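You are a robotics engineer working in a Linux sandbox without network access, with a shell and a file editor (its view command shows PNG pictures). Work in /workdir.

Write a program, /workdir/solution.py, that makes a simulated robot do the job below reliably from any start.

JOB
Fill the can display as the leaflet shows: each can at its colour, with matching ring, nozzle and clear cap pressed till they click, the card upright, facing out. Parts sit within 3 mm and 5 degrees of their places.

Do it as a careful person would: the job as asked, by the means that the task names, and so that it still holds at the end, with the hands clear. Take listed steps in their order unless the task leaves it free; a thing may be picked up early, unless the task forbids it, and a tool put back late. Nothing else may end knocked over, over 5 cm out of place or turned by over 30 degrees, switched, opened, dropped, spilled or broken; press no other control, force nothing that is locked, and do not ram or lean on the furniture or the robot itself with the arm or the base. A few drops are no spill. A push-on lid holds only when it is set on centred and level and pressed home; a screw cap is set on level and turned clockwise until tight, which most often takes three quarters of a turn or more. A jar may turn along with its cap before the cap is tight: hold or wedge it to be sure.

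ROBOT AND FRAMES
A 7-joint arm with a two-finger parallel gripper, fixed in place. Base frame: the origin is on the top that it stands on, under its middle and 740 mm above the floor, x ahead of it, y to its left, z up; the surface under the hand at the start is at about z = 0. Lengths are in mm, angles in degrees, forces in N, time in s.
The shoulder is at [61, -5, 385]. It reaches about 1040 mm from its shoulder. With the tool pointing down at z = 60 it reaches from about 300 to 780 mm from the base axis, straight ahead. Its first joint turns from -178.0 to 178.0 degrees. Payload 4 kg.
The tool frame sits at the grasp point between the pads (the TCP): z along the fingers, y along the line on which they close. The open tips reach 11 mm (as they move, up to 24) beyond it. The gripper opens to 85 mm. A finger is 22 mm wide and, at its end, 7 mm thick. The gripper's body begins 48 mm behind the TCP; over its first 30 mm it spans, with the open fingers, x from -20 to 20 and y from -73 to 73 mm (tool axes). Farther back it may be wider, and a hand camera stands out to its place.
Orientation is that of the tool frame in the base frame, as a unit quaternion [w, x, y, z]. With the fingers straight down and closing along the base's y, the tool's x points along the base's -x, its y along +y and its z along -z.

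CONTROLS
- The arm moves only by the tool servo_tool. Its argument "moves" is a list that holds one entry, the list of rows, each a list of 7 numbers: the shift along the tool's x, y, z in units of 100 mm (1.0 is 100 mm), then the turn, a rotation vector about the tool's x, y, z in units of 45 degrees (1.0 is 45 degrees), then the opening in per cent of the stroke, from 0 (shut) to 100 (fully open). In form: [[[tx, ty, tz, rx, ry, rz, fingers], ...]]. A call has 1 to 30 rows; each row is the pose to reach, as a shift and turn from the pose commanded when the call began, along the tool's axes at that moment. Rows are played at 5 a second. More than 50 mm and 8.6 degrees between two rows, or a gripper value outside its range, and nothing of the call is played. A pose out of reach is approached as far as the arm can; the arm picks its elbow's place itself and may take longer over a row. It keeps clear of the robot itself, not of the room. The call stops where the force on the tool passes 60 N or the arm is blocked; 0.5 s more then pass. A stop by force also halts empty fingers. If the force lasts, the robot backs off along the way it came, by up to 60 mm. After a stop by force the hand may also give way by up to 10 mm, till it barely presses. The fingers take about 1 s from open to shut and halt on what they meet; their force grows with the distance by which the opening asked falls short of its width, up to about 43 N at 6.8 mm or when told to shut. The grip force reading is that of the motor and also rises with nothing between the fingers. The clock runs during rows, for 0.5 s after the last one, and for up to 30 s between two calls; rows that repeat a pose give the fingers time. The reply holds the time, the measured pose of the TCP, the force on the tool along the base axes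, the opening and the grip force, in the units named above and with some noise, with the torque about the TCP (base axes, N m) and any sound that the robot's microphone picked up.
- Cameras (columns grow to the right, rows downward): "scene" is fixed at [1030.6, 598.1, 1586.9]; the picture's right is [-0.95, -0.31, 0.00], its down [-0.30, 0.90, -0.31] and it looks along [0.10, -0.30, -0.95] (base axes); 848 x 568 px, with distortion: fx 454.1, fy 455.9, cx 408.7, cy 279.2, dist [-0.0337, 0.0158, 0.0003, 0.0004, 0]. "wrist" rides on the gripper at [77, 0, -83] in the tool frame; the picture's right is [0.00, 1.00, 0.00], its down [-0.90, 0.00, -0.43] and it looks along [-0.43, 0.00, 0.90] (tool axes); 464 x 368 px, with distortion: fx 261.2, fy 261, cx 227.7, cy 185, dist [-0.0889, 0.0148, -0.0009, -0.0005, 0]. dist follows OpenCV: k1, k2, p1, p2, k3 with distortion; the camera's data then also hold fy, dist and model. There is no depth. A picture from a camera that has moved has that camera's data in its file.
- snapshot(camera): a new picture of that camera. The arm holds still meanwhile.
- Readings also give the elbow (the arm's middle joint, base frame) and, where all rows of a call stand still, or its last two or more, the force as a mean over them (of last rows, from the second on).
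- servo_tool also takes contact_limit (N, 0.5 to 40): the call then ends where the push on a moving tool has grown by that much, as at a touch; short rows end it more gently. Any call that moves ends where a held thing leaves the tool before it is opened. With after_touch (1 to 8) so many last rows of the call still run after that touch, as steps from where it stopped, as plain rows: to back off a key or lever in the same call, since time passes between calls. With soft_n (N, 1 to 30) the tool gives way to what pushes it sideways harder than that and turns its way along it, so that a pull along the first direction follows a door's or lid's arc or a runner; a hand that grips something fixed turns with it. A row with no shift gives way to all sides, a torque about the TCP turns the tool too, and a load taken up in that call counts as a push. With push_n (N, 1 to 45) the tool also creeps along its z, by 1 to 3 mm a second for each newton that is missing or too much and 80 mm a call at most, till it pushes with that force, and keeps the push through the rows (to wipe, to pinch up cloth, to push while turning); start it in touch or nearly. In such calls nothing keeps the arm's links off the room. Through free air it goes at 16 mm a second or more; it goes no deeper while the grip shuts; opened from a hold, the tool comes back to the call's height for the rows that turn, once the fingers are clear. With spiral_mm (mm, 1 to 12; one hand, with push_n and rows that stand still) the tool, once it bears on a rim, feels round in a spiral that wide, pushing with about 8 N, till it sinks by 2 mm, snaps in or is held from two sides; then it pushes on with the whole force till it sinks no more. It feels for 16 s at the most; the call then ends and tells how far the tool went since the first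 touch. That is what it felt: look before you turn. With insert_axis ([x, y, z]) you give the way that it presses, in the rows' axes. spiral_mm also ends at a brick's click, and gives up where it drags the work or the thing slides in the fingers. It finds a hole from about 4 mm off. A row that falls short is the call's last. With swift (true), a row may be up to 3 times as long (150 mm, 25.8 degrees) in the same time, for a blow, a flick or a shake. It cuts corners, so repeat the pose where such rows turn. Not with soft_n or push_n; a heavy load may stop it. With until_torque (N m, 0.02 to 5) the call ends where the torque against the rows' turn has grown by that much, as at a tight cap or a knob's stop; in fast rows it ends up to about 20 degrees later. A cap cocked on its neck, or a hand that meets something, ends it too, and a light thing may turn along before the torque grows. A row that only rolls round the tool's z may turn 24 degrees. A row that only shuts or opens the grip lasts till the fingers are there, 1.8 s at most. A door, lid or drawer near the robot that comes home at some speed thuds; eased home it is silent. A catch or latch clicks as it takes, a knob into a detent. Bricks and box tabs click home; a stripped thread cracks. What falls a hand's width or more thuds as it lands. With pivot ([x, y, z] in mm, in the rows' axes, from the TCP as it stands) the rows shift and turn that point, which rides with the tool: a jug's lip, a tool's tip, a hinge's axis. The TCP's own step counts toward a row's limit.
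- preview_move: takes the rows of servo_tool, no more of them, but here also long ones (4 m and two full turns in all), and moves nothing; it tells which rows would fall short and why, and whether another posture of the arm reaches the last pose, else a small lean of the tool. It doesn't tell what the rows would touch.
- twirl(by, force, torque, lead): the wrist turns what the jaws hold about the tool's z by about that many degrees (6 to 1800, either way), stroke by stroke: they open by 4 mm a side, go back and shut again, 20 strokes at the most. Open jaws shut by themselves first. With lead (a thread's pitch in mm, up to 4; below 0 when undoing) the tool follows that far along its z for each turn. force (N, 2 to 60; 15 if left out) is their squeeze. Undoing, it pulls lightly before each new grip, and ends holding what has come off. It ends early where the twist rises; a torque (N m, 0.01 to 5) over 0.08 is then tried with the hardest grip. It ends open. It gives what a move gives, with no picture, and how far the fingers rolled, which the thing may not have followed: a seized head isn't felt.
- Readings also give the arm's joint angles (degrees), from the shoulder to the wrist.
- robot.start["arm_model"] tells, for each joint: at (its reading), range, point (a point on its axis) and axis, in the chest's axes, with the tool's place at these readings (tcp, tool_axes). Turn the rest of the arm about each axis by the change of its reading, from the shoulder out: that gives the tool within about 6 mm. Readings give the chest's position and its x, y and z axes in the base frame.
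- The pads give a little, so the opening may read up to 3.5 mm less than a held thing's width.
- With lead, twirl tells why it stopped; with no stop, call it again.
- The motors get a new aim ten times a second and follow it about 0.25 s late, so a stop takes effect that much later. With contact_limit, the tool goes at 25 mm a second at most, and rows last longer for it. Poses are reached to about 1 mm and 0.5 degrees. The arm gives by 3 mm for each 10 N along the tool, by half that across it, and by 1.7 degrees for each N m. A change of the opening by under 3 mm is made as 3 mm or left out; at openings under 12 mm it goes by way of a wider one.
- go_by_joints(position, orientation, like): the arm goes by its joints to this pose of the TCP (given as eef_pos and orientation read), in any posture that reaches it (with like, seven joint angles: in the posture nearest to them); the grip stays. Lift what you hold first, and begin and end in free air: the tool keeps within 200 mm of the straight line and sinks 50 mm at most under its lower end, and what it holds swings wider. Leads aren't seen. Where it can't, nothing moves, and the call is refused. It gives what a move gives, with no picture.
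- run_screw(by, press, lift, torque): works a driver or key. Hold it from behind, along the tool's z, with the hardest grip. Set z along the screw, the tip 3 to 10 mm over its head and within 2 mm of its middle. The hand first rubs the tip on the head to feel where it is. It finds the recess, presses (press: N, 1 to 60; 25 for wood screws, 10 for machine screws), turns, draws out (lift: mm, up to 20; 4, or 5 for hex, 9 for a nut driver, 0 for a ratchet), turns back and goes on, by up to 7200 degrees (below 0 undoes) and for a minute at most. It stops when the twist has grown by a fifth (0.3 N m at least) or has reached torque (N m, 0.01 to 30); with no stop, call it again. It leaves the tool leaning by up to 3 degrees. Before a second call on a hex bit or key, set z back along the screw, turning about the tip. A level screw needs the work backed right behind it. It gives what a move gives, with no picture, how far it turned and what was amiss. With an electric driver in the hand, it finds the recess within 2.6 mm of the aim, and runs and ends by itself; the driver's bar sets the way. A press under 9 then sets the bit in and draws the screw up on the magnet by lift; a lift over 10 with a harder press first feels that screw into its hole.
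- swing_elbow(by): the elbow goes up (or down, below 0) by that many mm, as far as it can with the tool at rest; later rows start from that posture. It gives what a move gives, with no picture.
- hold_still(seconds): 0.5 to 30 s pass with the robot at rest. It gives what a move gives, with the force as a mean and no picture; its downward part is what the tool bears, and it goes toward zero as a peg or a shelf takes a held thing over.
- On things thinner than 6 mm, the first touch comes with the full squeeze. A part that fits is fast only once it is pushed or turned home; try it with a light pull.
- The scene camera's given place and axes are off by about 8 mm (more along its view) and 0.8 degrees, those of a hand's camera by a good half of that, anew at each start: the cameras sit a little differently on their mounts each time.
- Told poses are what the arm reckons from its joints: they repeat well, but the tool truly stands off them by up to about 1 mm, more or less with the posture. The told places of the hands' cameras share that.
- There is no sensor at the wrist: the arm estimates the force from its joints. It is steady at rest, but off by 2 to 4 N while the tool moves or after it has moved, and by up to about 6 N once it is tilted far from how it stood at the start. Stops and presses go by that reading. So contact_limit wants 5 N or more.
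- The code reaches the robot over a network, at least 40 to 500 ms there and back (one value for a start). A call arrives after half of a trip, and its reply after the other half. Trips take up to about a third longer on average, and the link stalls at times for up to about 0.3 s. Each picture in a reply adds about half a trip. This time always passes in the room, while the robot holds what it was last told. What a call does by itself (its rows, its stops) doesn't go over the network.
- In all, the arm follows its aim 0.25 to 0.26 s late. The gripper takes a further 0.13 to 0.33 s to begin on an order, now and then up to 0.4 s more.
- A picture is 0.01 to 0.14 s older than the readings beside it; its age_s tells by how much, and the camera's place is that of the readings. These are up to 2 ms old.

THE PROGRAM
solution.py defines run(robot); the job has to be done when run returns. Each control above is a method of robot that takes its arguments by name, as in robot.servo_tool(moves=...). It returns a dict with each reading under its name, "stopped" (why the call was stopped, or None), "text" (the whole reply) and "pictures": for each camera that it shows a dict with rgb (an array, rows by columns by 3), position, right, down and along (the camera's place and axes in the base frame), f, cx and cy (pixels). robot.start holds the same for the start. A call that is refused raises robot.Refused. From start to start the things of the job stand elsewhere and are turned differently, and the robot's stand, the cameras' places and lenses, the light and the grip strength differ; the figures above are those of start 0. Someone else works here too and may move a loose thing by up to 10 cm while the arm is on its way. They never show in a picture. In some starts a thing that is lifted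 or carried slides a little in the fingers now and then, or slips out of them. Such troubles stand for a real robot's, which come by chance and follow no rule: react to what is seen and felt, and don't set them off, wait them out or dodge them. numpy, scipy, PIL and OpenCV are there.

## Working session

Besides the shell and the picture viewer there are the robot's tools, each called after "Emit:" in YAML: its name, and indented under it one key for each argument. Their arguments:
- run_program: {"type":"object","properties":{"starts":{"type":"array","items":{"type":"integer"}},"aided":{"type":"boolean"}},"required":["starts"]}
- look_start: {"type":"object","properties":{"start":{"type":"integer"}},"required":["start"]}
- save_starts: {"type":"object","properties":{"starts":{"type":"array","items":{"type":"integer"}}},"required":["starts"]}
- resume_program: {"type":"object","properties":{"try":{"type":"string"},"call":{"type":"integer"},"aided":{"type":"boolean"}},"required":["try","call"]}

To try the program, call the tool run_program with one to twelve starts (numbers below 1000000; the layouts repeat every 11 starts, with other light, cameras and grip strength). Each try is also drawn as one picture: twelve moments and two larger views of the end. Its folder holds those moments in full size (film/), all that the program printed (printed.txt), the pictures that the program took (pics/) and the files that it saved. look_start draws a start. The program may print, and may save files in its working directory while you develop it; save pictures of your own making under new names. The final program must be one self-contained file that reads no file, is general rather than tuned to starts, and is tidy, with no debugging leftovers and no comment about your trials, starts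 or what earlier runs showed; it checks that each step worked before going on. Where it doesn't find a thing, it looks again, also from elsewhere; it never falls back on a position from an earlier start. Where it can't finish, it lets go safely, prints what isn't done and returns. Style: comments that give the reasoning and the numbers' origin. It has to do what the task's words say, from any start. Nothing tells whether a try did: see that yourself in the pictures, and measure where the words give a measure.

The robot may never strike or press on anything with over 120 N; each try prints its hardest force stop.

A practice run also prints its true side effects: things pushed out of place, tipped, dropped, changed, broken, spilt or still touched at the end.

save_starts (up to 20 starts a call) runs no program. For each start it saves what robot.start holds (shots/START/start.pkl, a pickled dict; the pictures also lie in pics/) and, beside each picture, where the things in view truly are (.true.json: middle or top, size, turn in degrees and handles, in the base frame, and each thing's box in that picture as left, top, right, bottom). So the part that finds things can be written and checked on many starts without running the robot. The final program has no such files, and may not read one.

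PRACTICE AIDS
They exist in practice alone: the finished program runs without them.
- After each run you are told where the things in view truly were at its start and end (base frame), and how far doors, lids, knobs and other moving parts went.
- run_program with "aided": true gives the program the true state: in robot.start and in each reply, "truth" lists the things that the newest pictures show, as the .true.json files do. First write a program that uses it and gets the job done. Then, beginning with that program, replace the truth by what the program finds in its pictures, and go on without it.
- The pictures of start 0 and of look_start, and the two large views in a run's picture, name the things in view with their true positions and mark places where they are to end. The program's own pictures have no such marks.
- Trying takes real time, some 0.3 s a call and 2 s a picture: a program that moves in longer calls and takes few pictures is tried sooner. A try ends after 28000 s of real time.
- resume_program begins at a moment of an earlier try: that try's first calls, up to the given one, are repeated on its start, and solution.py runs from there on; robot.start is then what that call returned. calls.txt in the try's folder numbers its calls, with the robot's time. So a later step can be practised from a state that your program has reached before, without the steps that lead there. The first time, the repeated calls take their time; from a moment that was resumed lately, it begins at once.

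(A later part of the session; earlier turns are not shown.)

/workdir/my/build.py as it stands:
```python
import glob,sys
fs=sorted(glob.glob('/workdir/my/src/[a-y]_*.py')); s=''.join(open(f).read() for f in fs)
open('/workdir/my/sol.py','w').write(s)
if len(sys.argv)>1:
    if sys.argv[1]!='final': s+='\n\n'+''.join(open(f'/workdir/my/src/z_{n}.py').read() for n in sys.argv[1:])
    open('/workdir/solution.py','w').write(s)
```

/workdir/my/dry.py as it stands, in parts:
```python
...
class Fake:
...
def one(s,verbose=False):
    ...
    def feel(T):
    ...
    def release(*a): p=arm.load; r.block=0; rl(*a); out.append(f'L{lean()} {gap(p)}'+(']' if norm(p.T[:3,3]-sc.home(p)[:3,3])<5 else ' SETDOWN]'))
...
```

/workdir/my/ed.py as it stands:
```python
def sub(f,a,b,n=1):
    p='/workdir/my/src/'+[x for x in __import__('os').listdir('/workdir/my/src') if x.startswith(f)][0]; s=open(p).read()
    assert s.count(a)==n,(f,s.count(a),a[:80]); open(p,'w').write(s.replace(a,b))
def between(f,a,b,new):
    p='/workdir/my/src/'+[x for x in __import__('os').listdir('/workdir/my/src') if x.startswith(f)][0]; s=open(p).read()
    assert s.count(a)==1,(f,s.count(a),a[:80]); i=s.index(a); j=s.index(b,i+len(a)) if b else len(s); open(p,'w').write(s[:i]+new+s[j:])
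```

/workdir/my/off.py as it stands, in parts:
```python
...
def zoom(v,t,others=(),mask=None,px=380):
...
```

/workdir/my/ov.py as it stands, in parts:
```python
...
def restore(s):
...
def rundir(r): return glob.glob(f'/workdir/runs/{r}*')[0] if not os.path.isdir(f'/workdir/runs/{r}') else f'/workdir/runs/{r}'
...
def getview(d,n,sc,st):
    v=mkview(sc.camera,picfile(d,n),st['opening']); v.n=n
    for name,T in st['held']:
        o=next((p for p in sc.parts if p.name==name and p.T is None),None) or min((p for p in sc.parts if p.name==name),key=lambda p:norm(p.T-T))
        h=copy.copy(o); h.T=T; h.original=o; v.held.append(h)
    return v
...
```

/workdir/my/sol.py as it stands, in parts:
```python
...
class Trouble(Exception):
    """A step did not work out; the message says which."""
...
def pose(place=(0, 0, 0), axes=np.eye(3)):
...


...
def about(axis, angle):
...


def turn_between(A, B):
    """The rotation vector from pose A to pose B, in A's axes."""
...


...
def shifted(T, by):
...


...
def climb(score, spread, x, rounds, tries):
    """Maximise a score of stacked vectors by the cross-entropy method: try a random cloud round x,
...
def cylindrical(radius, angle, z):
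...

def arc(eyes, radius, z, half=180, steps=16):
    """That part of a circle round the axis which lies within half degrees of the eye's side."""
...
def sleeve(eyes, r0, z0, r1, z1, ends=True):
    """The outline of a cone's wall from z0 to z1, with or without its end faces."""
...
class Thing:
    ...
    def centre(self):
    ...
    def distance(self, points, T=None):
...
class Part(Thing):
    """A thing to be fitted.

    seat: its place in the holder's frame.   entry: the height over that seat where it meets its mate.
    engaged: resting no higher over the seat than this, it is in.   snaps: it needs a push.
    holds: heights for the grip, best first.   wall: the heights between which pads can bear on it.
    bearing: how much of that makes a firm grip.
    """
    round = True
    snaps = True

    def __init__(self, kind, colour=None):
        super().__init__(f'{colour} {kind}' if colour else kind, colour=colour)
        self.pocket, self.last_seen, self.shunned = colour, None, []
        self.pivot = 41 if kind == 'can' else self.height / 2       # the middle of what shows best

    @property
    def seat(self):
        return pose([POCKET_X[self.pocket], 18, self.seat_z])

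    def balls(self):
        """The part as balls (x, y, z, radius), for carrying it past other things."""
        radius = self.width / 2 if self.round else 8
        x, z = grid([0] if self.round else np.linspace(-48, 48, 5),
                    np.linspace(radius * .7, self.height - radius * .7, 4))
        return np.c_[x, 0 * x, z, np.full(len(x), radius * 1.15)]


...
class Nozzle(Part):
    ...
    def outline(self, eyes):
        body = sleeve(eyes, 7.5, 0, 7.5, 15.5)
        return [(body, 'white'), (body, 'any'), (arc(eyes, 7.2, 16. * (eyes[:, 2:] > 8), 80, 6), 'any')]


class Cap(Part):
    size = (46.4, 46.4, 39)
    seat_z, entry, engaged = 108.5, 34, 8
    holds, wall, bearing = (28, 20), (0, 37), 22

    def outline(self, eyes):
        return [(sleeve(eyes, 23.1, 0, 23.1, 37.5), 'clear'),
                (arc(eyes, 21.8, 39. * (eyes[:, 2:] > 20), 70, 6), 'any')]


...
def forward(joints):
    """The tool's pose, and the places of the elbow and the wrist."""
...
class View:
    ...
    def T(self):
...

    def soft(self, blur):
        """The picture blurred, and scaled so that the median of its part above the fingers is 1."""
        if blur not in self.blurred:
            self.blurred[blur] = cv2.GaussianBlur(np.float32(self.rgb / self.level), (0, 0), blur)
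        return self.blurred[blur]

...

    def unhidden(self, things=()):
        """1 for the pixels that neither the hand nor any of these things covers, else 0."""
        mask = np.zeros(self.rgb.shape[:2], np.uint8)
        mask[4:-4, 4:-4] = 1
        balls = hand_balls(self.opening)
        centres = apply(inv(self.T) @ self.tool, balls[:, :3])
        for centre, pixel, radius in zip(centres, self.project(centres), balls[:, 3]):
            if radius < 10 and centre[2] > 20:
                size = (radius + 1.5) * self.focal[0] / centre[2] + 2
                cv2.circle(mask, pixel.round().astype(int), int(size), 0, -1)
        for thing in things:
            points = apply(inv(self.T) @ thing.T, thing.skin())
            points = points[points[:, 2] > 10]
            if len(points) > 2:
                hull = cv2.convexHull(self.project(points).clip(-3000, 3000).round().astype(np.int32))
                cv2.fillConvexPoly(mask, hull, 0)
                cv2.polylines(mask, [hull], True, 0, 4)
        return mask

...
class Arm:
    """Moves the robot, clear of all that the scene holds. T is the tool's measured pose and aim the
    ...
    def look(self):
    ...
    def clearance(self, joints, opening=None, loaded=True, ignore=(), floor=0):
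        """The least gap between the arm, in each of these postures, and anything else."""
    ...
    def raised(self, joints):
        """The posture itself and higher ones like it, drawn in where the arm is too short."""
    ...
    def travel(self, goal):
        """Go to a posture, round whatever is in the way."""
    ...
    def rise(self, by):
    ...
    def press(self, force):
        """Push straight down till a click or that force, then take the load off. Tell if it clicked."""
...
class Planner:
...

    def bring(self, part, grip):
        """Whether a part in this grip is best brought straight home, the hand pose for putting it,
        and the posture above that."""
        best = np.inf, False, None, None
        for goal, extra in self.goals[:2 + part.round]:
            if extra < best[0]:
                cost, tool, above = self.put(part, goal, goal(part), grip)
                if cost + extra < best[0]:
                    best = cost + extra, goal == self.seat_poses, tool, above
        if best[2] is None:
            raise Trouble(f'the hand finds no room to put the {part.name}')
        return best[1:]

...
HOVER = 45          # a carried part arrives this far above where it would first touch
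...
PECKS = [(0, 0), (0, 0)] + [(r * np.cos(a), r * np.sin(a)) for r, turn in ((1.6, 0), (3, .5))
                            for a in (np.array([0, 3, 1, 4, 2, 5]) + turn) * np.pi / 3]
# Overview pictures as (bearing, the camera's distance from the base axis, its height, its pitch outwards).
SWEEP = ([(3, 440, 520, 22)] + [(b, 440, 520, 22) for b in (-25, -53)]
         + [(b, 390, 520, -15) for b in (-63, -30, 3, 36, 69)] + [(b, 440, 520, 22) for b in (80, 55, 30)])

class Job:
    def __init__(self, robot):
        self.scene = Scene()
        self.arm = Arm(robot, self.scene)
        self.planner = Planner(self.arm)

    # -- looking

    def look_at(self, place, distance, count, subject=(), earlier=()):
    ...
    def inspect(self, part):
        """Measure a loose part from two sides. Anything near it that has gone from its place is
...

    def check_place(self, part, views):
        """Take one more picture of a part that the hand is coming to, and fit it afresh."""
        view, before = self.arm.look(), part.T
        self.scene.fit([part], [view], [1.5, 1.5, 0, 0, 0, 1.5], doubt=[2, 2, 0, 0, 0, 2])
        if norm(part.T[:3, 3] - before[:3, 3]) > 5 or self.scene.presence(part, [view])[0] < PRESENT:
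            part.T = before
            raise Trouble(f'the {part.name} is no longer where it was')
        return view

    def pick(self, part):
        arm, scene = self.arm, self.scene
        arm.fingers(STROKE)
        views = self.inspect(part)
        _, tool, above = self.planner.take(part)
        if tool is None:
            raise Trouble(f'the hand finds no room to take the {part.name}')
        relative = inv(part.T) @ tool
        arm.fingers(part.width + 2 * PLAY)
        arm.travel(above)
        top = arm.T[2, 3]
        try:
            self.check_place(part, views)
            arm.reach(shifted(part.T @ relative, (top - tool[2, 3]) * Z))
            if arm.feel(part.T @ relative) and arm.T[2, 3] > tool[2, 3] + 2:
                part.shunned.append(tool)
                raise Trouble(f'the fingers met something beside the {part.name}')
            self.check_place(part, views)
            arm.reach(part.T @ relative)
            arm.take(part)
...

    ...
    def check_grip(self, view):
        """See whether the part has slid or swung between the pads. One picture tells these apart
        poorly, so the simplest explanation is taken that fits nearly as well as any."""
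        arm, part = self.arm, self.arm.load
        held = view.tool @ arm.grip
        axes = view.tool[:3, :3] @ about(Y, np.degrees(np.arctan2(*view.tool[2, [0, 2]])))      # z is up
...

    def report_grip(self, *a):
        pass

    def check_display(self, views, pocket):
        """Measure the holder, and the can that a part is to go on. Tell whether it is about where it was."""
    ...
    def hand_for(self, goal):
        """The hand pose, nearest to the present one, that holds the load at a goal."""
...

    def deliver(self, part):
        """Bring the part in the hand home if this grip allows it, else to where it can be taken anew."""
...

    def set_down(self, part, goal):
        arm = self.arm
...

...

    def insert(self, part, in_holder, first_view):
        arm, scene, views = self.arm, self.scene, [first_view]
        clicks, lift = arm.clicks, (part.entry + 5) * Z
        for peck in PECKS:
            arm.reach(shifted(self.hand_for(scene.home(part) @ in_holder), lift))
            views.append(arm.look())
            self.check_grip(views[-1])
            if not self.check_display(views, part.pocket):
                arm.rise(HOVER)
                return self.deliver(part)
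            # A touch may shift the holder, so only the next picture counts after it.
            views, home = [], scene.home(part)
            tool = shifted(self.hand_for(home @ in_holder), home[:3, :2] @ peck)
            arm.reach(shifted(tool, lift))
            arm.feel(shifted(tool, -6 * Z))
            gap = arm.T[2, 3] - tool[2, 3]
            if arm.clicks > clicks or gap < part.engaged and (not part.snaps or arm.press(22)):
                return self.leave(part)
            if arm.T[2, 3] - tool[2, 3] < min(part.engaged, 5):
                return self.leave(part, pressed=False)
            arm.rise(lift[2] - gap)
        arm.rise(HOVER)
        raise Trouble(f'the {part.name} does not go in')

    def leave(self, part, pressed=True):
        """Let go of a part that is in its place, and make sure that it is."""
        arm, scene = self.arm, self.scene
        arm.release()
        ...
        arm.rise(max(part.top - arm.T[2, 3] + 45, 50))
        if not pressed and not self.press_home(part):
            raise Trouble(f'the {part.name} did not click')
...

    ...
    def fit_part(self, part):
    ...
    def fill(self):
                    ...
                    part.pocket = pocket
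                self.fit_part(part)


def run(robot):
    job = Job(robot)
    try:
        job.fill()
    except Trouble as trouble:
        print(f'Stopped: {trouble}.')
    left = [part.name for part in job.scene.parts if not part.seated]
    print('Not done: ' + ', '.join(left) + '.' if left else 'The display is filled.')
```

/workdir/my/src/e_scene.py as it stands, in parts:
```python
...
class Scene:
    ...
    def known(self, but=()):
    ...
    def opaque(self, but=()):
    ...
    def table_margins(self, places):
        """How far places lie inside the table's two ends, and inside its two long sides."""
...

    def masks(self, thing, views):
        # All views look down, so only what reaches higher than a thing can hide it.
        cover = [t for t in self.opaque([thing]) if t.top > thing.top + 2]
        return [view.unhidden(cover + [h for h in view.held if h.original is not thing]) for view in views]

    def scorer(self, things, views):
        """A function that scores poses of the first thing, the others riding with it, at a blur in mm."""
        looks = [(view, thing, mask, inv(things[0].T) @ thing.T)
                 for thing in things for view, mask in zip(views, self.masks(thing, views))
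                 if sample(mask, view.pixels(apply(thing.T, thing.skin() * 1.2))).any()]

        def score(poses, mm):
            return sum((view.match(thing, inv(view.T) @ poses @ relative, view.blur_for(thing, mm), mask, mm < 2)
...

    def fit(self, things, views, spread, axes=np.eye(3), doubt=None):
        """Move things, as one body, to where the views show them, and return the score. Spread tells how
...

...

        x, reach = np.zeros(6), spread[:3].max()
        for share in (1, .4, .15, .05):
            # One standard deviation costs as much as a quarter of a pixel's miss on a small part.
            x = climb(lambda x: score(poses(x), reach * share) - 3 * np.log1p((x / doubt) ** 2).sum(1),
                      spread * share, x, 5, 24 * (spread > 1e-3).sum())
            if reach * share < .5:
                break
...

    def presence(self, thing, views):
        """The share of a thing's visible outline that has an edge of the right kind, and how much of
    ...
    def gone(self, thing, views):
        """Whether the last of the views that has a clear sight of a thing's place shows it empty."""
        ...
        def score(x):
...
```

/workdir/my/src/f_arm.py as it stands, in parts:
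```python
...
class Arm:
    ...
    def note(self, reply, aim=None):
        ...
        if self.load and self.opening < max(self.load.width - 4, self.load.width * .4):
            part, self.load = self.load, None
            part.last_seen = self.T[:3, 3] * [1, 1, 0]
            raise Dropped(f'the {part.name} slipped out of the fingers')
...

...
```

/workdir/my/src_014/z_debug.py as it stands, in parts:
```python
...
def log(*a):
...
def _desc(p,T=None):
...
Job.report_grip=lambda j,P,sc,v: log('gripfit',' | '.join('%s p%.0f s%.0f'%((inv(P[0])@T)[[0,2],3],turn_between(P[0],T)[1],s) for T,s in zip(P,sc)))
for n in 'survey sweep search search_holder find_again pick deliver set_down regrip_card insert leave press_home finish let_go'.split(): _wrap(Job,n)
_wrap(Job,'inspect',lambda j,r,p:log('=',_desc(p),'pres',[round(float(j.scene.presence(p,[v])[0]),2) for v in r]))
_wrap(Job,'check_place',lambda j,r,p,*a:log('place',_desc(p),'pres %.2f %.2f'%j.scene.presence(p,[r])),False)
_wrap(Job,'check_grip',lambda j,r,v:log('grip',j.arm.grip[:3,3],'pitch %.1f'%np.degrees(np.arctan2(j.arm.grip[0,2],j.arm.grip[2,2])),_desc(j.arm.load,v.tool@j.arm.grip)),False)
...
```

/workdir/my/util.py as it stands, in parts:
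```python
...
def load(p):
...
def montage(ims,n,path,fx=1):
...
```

```bash
cd /workdir/my; python - <<'E'
from ed import *
between('h','SWEEP = (','class Job','''SWEEP = ([(b, 450, 520, 15) for b in (3, -25, -53)] + [(b, 390, 520, -15) for b in (-63, -30, 3, 36, 69)]
         + [(b, 450, 520, 15) for b in (80, 55, 30)])


''')
sub('d','''    def unhidden(self, things=()):
        """1 for the pixels that neither the hand nor any of these things covers, else 0."""''','''    def unhidden(self, things=(), hand=True):
        """1 for the pixels that neither the hand nor any of these things covers, else 0."""''')
sub('d','if radius < 10 and centre[2] > 20:','if hand and radius < 10 and centre[2] > 20:')
sub('d','''    def soft(self, blur):''','''    def between_pads(self, thing):
        """The camera looks in between the pads, so they hide nothing that lies there."""
        return abs((inv(self.tool) @ [*thing.centre, 1])[1]) + thing.width / 2 < self.opening / 2 + 4

    def soft(self, blur):''')
sub('e','''        return [view.unhidden(cover + [h for h in view.held if h.original is not thing]) for view in views]''',
'''        return [view.unhidden(cover + [h for h in view.held if h.original is not thing], not view.between_pads(thing))
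                for view in views]''')
between('b','''        body = sleeve(eyes, 7.5, 0, 7.5, 15.5)''','class Cap','''        # Only what faces up is lit well enough to look white; in the hand's shadow the rest is dark.
        body = sleeve(eyes, 7.5, 0, 7.5, 15.5)
        lit = arc(eyes, 7, 16) if self.T[2, 2] > .7 else body
        return [(lit, 'white'), (body, 'any'), (arc(eyes, 7, 16. * (eyes[:, 2:] > 8), 80, 6), 'any')]


''')
E
cat > t10.py <<'E'
from ov import *
d=rundir('014_start0'); S=pickle.load(open(d+'/states.pkl','rb')); ims=[]
for n in (273,275,278,281,285,287,290,293,302,305,352,355,373,377,380):
    st=S[n]; sc=restore(st); v=getview(d,n,sc,st)
    t=min((p for p in sc.known() if p.name=='nozzle'),key=lambda t:norm(t.centre-v.tool[:3,3])); a=t.centre
    sc.fit([t],[v],[1.5,1.5,0,0,0,0],doubt=[2,2,0,0,0,2]); p=sc.presence(t,[v]); b=t.centre; T=t.T
    ims.append(zoom(v,t,px=230)); fs=[]
    for k in range(8):
        t.T=shifted(T,cylindrical(20.,k*np.pi/4,0)); fs.append(sc.presence(t,[v])[0])
    print(n,b,b-a,'%.2f %.2f'%p,'bare max %.2f'%max(fs))
for n in (311,313,361,364):
    st=S[n]; sc=restore(st); v=getview(d,n,sc,st); p=v.held[0].original
    g=pose([-.1 if n<350 else 6.8,0,26.6],about(Y,180)); p.T=v.tool@g; v.held[0].T=p.T
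    dz=np.arange(-14,8.); s=sc.scorer([p],[v])(np.vstack([p.T[None],shifted(p.T[None],np.outer(dz,Z))]),1)
    print(n,s.round()); ims.append(zoom(v,p,px=230))
montage(ims,6,'a.png')
E
python t10.py
```

```text
273 [373.8 412.7  16. ] [-0.   0.1 -0. ] 1.00 1.00 bare max 0.05
275 [373.7 412.5  16. ] [-0.1 -0.1 -0. ] 1.00 1.00 bare max 0.20
278 [374.2 412.9  16. ] [-0.1  0.1  0. ] 1.00 1.00 bare max 0.15
281 [374.  412.6  16. ] [-0.5  0.4 -0. ] 1.00 1.00 bare max 0.14
285 [374.2 412.7  16. ] [ 0.4  0.  -0. ] 1.00 1.00 bare max 0.06
287 [373.4 413.   16. ] [-0.4  0.3 -0. ] 1.00 1.00 bare max 0.14
290 [374.  412.5  16. ] [ 0.   0.1 -0. ] 1.00 1.00 bare max 0.03
293 [374.1 412.5  16. ] [-0.6  0.4  0. ] 1.00 1.00 bare max 0.11
302 [374.1 412.8  16. ] [-0.1  0.1 -0. ] 1.00 1.00 bare max 0.06
305 [373.7 412.5  16. ] [-0.4  0.5  0. ] 1.00 1.00 bare max 0.04
352 [499.5 415.5  16. ] [ 0.1 -0.1 -0. ] 1.00 1.00 bare max 0.11
355 [499.5 415.7  16. ] [-0.2 -0.  -0. ] 0.94 1.00 bare max 0.11
373 [187.7 543.1   8. ] [-0.2 -0.3 -0. ] 1.00 1.00 bare max 0.05
377 [187.8 543.4   8. ] [-0. -0.  0.] 1.00 1.00 bare max 0.08
380 [187.9 543.2   8. ] [-0.4  0.   0. ] 1.00 1.00 bare max 0.08
311 [0. 0. 0. 0. 0. 0. 0. 0. 0. 0. 0. 0. 0. 0. 0. 0. 0. 0. 0. 0. 0. 0. 0.]
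313 [52. 47. 36. 32. 33. 35. 35. 32. 28. 28. 34. 40. 45. 50. 52. 52. 49. 43. 35. 27. 20. 15. 16.]
361 [214. 221. 225. 229. 229. 229. 230. 231. 236. 243. 251. 262. 266. 258. 235. 214. 193. 179. 167. 155. 143. 135. 131.]
364 [203. 183. 184. 185. 187. 189. 192. 198. 204. 211. 217. 221. 220. 216. 209. 203. 198. 192. 185. 176. 168. 158. 148.]
```

View /workdir/my/a.png

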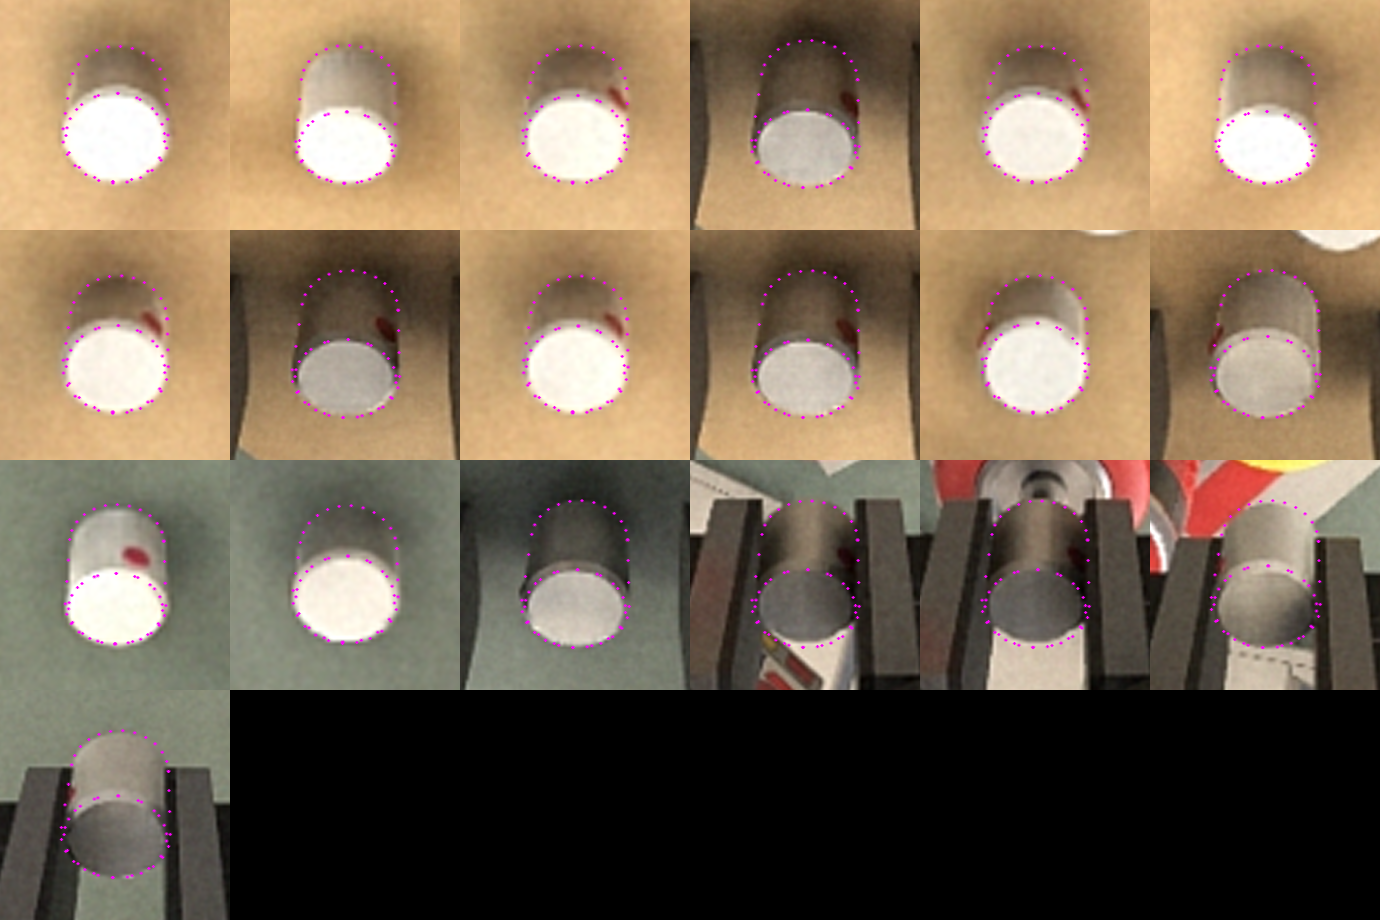

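```bash
cd /workdir/my; python - <<'E'
from ed import *
between('b','''        # Only what faces up is lit''','class Cap','''        # Only what faces the light looks white, and in the hand nothing does.
        body = sleeve(eyes, 7.4, 0, 7.4, 15.3)
        lit = arc(eyes, 6.7, 16) if self.T[2, 2] > .7 else body
        return [(lit, 'any' if self.gripped else 'white'), (body, 'any'),
                (arc(eyes, 6.7, 16. * (eyes[:, 2:] > 8), 80, 6), 'any')]


''')
sub('b','''    round = True
    snaps = True
''','''    round = snaps = True
    gripped = False
''')
between('e','    def masks(self','    def scorer(','''    def masks(self, thing, views):
        """For each view, the pixels in which nothing hides the thing. All views look down, so only
        what reaches higher than the thing can do that, and only from near the line of sight."""
        higher, masks = [t for t in self.opaque([thing]) if t.top > thing.top + 2], []
        for view in views:
            sight = np.linspace(thing.centre, view.T[:3, 3], 30)
            cover = [t for t in higher if t.distance(sight).min() < norm(thing.size) / 2 + 25]
            cover += [held for held in view.held if held.original is not thing]
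            masks.append(view.unhidden(cover, not view.between_pads(thing)))
        return masks

''')
sub('f','''            part, self.load = self.load, None
            part.last_seen =''','''            part, self.load, self.load.gripped = self.load, None, False
            part.last_seen =''') if 0 else None
E
grep -n "self.load" src/f_arm.py; grep -n "\.load\b" src/h_job.py src/g_plan.py src/z_debug.py dry.py | wc -l
```

```text
20:        self.load = self.grip = None
34:        if self.load and self.opening < max(self.load.width - 4, self.load.width * .4):
35:            part, self.load = self.load, None
42:        if self.load:
43:            held = copy.copy(self.load)
44:            held.T, held.original = view.tool @ self.grip, self.load
53:        if loaded and self.load:
54:            balls = np.vstack([balls, np.c_[apply(self.grip, self.load.balls()[:, :3]), self.load.balls()[:, 3]]])
202:        self.load, self.grip, part.T = part, squared(inv(self.T) @ part.T, part), None
205:        part, self.load = self.load, None
9
```

```bash
cd /workdir/my; python - <<'E'
from ed import *
sub('e','if held.original is not thing]','if held is not thing]')
sub('f','held.T, held.original = view.tool @ self.grip, self.load','held.T, held.gripped = view.tool @ self.grip, True')
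sub('e','''        x, reach = np.zeros(6), spread[:3].max()
        for share in (1, .4, .15, .05):
            # One standard deviation costs as much as a quarter of a pixel's miss on a small part.
            x = climb(lambda x: score(poses(x), reach * share) - 3 * np.log1p((x / doubt) ** 2).sum(1),
                      spread * share, x, 5, 24 * (spread > 1e-3).sum())
''','''        def cost(x):
            # One standard deviation costs as much as a quarter of a pixel's miss on a small part.
            return (3 * np.log1p((x / doubt) ** 2) + 300 * np.maximum(abs(x) / spread - 5, 0)).sum(1)

        x, reach = np.zeros(6), spread[:3].max()
        for share in (1, .4, .15, .05):
            x = climb(lambda x: score(poses(x), reach * share) - cost(x),
                      spread * share, x, 5, 24 * (spread > 1e-3).sum())
''')
between('h','    def check_place(','    def pick(','''    def check_place(self, part, views):
        """Take one more picture of a part that the hand is coming to, and fit it afresh."""
        views.append(self.arm.look())
        before = part.T
        self.scene.fit([part], views, [1.5, 1.5, 0, 0, 0, 1.5], doubt=[2, 2, 0, 0, 0, 2])
        if norm(part.T[:3, 3] - before[:3, 3]) > 5 or self.scene.gone(part, views[-1:]):
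            part.T = before
            raise Trouble(f'the {part.name} is no longer where it was')

''')
sub('h','''        views = self.inspect(part)
        _, tool''','''        self.inspect(part)
        _, tool''')
sub('h','top = arm.T[2, 3]\n','top, views = arm.T[2, 3], []\n')
between('h','''        arm, part = self.arm, self.arm.load
        held = view.tool''','    def report_grip','''        held = view.held[0]
        axes = view.tool[:3, :3] @ about(Y, np.degrees(np.arctan2(*view.tool[2, [0, 2]])))      # z is up
        poses = [held.T]
        for spread in ([0, 0, 3, 0, 0, 0], [2, 0, 3, 0, 0, 0], [2, 0, 3, 0, 3, 0]):
            self.scene.fit([held], [view], spread, axes)
            poses.append(held.T)
            held.T = poses[0]
        scores = self.scene.scorer([held], [view])(np.array(poses), 1)
        self.report_grip(poses, scores, view)
        held.T = poses[(scores * [1.5, 1.2, 1.1, 1]).argmax()]
        self.arm.grip = inv(view.tool) @ held.T

''')
between('h','    def deliver(','    def set_down(','''    def deliver(self, part, may_insert=True):
        """Bring the part in the hand home if this grip allows it, else to where it can be taken anew."""
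        arm = self.arm
        for _ in range(6):
            home, tool, above = self.planner.bring(part, arm.grip, may_insert)
            goal = tool @ arm.grip
            arm.travel(above)
            view = arm.look()
            self.check_grip(view)
            if norm(turn_between(self.hand_for(goal), tool)) > 8:
                continue
            if not home:
                self.set_down(part, goal)
                may_insert = True
            else:
                in_holder = inv(self.scene.home(part)) @ goal
                if self.check_display([view], part.pocket):
                    may_insert = self.insert(part, in_holder, view)
            if not arm.load:
                return
        raise Trouble(f'the {part.name} could not be brought to its place')

''')
between('h','    def insert(','    def leave(','''    def insert(self, part, in_holder, first_view):
        """Feel the part into its place and leave it there. Return False if it will not go in with
        this grip; if the holder has moved, the part just stays in the hand."""
        arm, scene, views = self.arm, self.scene, [first_view]
        clicks, lift = arm.clicks, (part.entry + 5) * Z
        for peck in PECKS:
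            arm.reach(shifted(self.hand_for(scene.home(part) @ in_holder), lift))
            views.append(arm.look())
            self.check_grip(views[-1])
            if not self.check_display(views, part.pocket):
                arm.rise(HOVER)
                return True
            # A touch may shift the holder, so only the next picture counts after it.
            views, home = [], scene.home(part)
            tool = shifted(self.hand_for(home @ in_holder), home[:3, :2] @ peck)
            arm.reach(shifted(tool, lift))
            arm.feel(shifted(tool, -7 * Z))
            is_in = arm.T[2, 3] - tool[2, 3] < part.engaged
            fast = arm.clicks > clicks or is_in and (not part.snaps or arm.press(22))
            if fast or arm.T[2, 3] - tool[2, 3] < min(part.engaged, 5):
                self.leave(part, fast)
                return True
            arm.reach(shifted(tool, lift))
        arm.rise(HOVER)
        return False

''')
sub('h','def leave(self, part, pressed=True):','def leave(self, part, fast):')
sub('h','if not pressed and not self.press_home','if not fast and not self.press_home')
sub('g','def bring(self, part, grip):','def bring(self, part, grip, may_insert):')
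sub('g','''        for goal, extra in self.goals[:2 + part.round]:
            if extra < best[0]:''','''        for goal, extra in self.goals[not may_insert:2 + part.round]:
            if extra < best[0]:''')
between('h','def run(robot):',None,'''def run(robot):
    job = Job(robot)
    try:
        job.fill()
    except (Trouble, robot.Refused) as trouble:
        print(f'Stopped: {trouble}.')
    try:
        job.withdraw()
    except (Trouble, robot.Refused) as trouble:
        print(f'The hand may not be clear: {trouble}.')
    left = [part.name for part in job.scene.parts if not part.seated]
    print('Not done: ' + ', '.join(left) + '.' if left else 'The display is filled.')
''')
sub('h','''                self.fit_part(part)
''','''                self.fit_part(part)

    def withdraw(self):
        """Put down what is still in the hand, and lift the hand clear of everything."""
        arm = self.arm
        if arm.load:
            _, tool, above = self.planner.bring(arm.load, arm.grip, False)
            arm.travel(above)
            arm.feel(shifted(tool, -7 * Z))
            arm.release()
        arm.rise(max(280 - arm.T[2, 3], 0))
''')
sub('z_debug',"lambda j,r,p,*a:log('place',_desc(p),'pres %.2f %.2f'%j.scene.presence(p,[r]))","lambda j,r,p,v:log('place',_desc(p),'pres %.2f %.2f'%j.scene.presence(p,v[-1:]))")
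sub('z_debug','_MAXT=3','_MAXT=5')
sub('z_debug','finish let_go','withdraw')
s=open('ov.py').read().replace("h.original=o;","h.gripped=True;"); open('ov.py','w').write(s)
E
python dry.py 0 1 2 3 4 5 6 7 8 9 10
```

```text
0 calls 302 pics 119 sim 657 cpu 5 [ccar L0 h-97 g67 L3 g4] 
 
1 calls 331 pics 121 sim 735 cpu 6 [gcan L50 h-225 g22 L40 g49] [ccar L40 h-45 g13 L40 g60 SETDOWN] [ccar L0 h-145 g69 L3 g5] 
 
2 calls 305 pics 116 sim 682 cpu 7 [ycan L30 h-45 g47 L30 g18] [ccap L30 h-120 g25 L30 g27] [ccar L40 h-49 g49 
FAIL the card could not be fitted 
 no clear way for the arm; trying again
no clear way for the arm; trying again
no clear way for the arm; trying again
no clear way for the arm; trying again
no clear way for the arm; trying again
no clear way for the arm; trying again
no clear way for the arm; trying again

3 calls 310 pics 119 sim 667 cpu 5 [ccap L20 h-165 g4 L20 g25] [ccar L0 h-227 g67 L3 g4] 
 
4 calls 325 pics 121 sim 706 cpu 6 [ccar L20 h-46 g56 L20 g56 SETDOWN] [ccar L0 h-132 g69 L3 g5] 
 
6 calls 310 pics 119 sim 691 cpu 4 [rcan L30 h-195 g28 L30 g46] [ccar L0 h82 g67 L3 g4] 
 
5 calls 190 pics 73 sim 437 cpu 13 [ycan L30 h-195 g85 L30 g15] [nnoz L20 h-124 g10 L20 g18 SETDOWN] 
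FAIL the nozzle could not be fitted  
 no clear way for the arm; trying again
no clear way for the arm; trying again
no clear way for the arm; trying again
no clear way for the arm; trying again
no clear way for the arm; trying again
no clear way for the arm; trying again

8 calls 327 pics 121 sim 737 cpu 6 [ccar L20 h-36 g60 L20 g52 SETDOWN] [ccar L0 h-230 g50 L3 g5] 
 
7 calls 343 pics 124 sim 779 cpu 17 [rcan L16 h-268 g26 L0 g30 SETDOWN] [rcan L40 h-68 g21 L50 g43] [ccar L0 h-93 g67 L3 g4] 
 
10 calls 307 pics 119 sim 673 cpu 4 [ccar L0 h47 g67 L3 g4] 
 
9 calls 344 pics 126 sim 772 cpu 22 [rcan L30 h-47 g19 L30 g21 SETDOWN] [rcan L40 h-230 g14 L50 g13] [ccar L30 h-225 g56 L30 g55 SETDOWN] [ccar L0 h-110 g24 L3 g5] 
 
```

```bash
cd /workdir/my; cat > t11.py <<'E'
import dry,sol,sys
from off import *
f=sol.Arm.route; n=[0]
def route(s,goal):
    try: return f(s,goal)
    except Trouble:
        if not n[0]:
            for q in (s.joints,goal):
                print('--')
                for r in s.raised(q):
                    T,e,w=forward(r); print(r.round(),T[:3,3].round(),'gap',s.clearance(r[None]),'margins',s.scene.table_margins(T[:3,3]),s.scene.table_margins(w))
            p=np.linspace(s.raised(s.joints)[2],s.raised(goal)[2],20); print(s.clearance(p))
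        n[0]+=1; raise
sol.Arm.route=route
dry.one(int(sys.argv[1]))
E
python t11.py 2 | head -16; python t11.py 5 | head -16
```

```text
2 calls 305 pics 116 sim 682 cpu 6 [ycan L30 h-45 g47 L30 g18] [ccap L30 h-120 g25 L30 g27] [ccar L40 h-49 g49 
FAIL the card could not be fitted 
 --
[  7.  77.   0.  33.  42.  53. 104.] [892. -69. 138.] gap [70.4] margins [392.1 102.7] [591.   95.9]
[  7.  73.   0.  33.  39.  56. 108.] [892. -69. 188.] gap [90.6] margins [392.1 102.7] [591.   95.9]
[  7.  69.   0.  28.  36.  63. 114.] [892. -69. 258.] gap [141.4] margins [392.1 102.7] [591.  
5 calls 190 pics 73 sim 437 cpu 12 [ycan L30 h-195 g85 L30 g15] [nnoz L20 h-124 g10 L20 g18 SETDOWN] 
FAIL the nozzle could not be fitted  
 --
[22. 74.  0. 38.  3. 88.  8.] [615. 203.  91.] gap [52.8] margins [500.9 116.2] [528.5  14. ]
[22. 70.  0. 38.  3. 92.  8.] [615. 203. 141.] gap [85.7] margins [500.9 116.2] [528.5  14. ]
[ 22.  66.   0.  33.   3. 100.   8.] [615. 203. 211.] gap [110.2] margins [500.9 116.2] [528.5  14. ]
[ 22.  
```

```bash
cd /workdir/my; sed -i 's/print(r.round(),T\[:3,3\].round(),\(.*\))$/print(r.round(),T[:3,3].round(),\1,file=sys.stderr)/; s/print(s.clearance(p))/print(s.clearance(p),file=sys.stderr)/' t11.py; python t11.py 2 2>&1 | head -11; python t11.py 5 2>&1 | head -11
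```

```text
[  7.  77.   0.  33.  42.  53. 104.] [892. -69. 138.] gap [70.4] margins [392.1 102.7] [591.   95.9]
[  7.  73.   0.  33.  39.  56. 108.] [892. -69. 188.] gap [90.6] margins [392.1 102.7] [591.   95.9]
[  7.  69.   0.  28.  36.  63. 114.] [892. -69. 258.] gap [141.4] margins [392.1 102.7] [591.   95.9]
[  7.  69.   0.  13.  33.  75. 123.] [892. -69. 338.] gap [210.5] margins [392.1 102.7] [591.   95.9]
[  8.  51.   0.  35.  34.  73. 120.] [826. -63. 438.] gap [281.4] margins [441.9 147.3] [625.8 140.4]
[-53.  69.   0.  53.   0.  97.   0.] [ 336. -367.  127.] gap [34.3] margins [557.8  91.2] [360.2  68.6]
[-53.  65.   0.  53.   0. 102.   0.] [ 336. -367.  177.] gap [34.3] margins [557.8  91.2] [360.2  68.6]
[-53.  60.   0.  51.   0. 109.   0.] [ 336. -367.  247.] gap [41.3] margins [557.8  91.2] [360.2  68.6]
[-53.  44.   0.  68.   0. 107.   0.] [ 291. -309.  327.] gap [73.2] margins [630.8  99.6] [433.2  77. ]
[141.4 154.2 165.  154.1 144.4 139.  137.2 106.1  79.8  58.8  37.1  13.9 -10.1 -15.  -29.  -22.   -9.2   3.9  21.5  41.3]
2 calls 305 pics 116 sim 682 cpu 6 [ycan L30 h-45 g47 L30 g18] [ccap L30 h-120 g25 L30 g27] [ccar L40 h-49 g49 
[22. 74.  0. 38.  3. 88.  8.] [615. 203.  91.] gap [52.8] margins [500.9 116.2] [528.5  14. ]
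[22. 70.  0. 38.  3. 92.  8.] [615. 203. 141.] gap [85.7] margins [500.9 116.2] [528.5  14. ]
[ 22.  66.   0.  33.   3. 100.   8.] [615. 203. 211.] gap [110.2] margins [500.9 116.2] [528.5  14. ]
[ 22.  53.   0.  46.   3. 100.   8.] [570. 187. 291.] gap [204.8] margins [480.9 159. ] [508.5  56.8]
[ 22.  43.   0.  49.   3. 108.   9.] [526. 170. 391.] gap [247.7] margins [461.  201.9] [488.5  99.7]
[  46.   83.    0.   49. -129.  -87.   42.] [604. 218.  71.] gap [40.] margins [482.3 113.5] [239.6  -0.2]
[  46.   77.    0.   53. -129.  -88.   44.] [604. 218. 121.] gap [88.2] margins [482.3 113.5] [239.6  -0.2]
[  46.   70.    0.   55. -129.  -91.   47.] [604. 218. 191.] gap [113.3] margins [482.3 113.5] [239.6  -0.2]
[  46.   63.    0.   55. -129.  -96.   53.] [604. 218. 271.] gap [147.8] margins [482.3 113.5] [239.6  -0.2]
[  46.   56.    0.   50. -127. -103.   62.] [604. 218. 371.] gap [147.8] margins [482.3 113.5] [239.6  -0.2]
[ 110.2  139.    94.4   54.    19.    -9.8  -42.4  -79.6 -106.7 -122.8 -126.9 -118.6  -99.   -67.6  -24.7   25.5   70.2  118.6  141.8  113.3]
```

```bash
cd /workdir/my; python - <<'E'
from ed import *
between('f','''        chains = [[self.joints] + [a]''','''        chains.sort(''','''        # With the upper arm upright and the forearm level, the hand is above everything.
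        hubs = ends.copy()
        hubs[:, 1:4] = 5, 0, 85
        chains = [[self.joints] + [a] * (i > 0) + list(hubs[via]) + [b] * (j > 0) + [goal]
                  for (i, a), (j, b) in itertools.product(*map(enumerate, nodes)) for via in ([], [0], [1], [0, 1])]
''')
E
python dry.py 2 5 9 7; python build.py debug
```

```text
2 calls 327 pics 121 sim 731 cpu 6 [ycan L30 h-45 g47 L30 g18] [ccap L30 h-120 g25 L30 g27] [ccar L40 h-49 g49 L40 g33 SETDOWN] [ccar L0 h-233 g29 L3 g5] 
 
5 calls 352 pics 126 sim 804 cpu 14 [ycan L30 h-195 g85 L30 g15] [nnoz L20 h-124 g10 L20 g18 SETDOWN] [nnoz L60 h-250 g6 L30 g16] [ccar L30 h-42 g23 L30 g63 SETDOWN] [ccar L0 h-146 g69 L3 g5] 
 
9 calls 344 pics 126 sim 773 cpu 22 [rcan L30 h-47 g19 L30 g21 SETDOWN] [rcan L40 h-230 g14 L50 g13] [ccar L30 h-225 g56 L30 g55 SETDOWN] [ccar L0 h-110 g24 L3 g5] 
 
7 calls 344 pics 124 sim 781 cpu 17 [rcan L16 h-268 g26 L0 g30 SETDOWN] [rcan L40 h-68 g21 L50 g43] [ccar L0 h-93 g67 L3 g4] 
 
```

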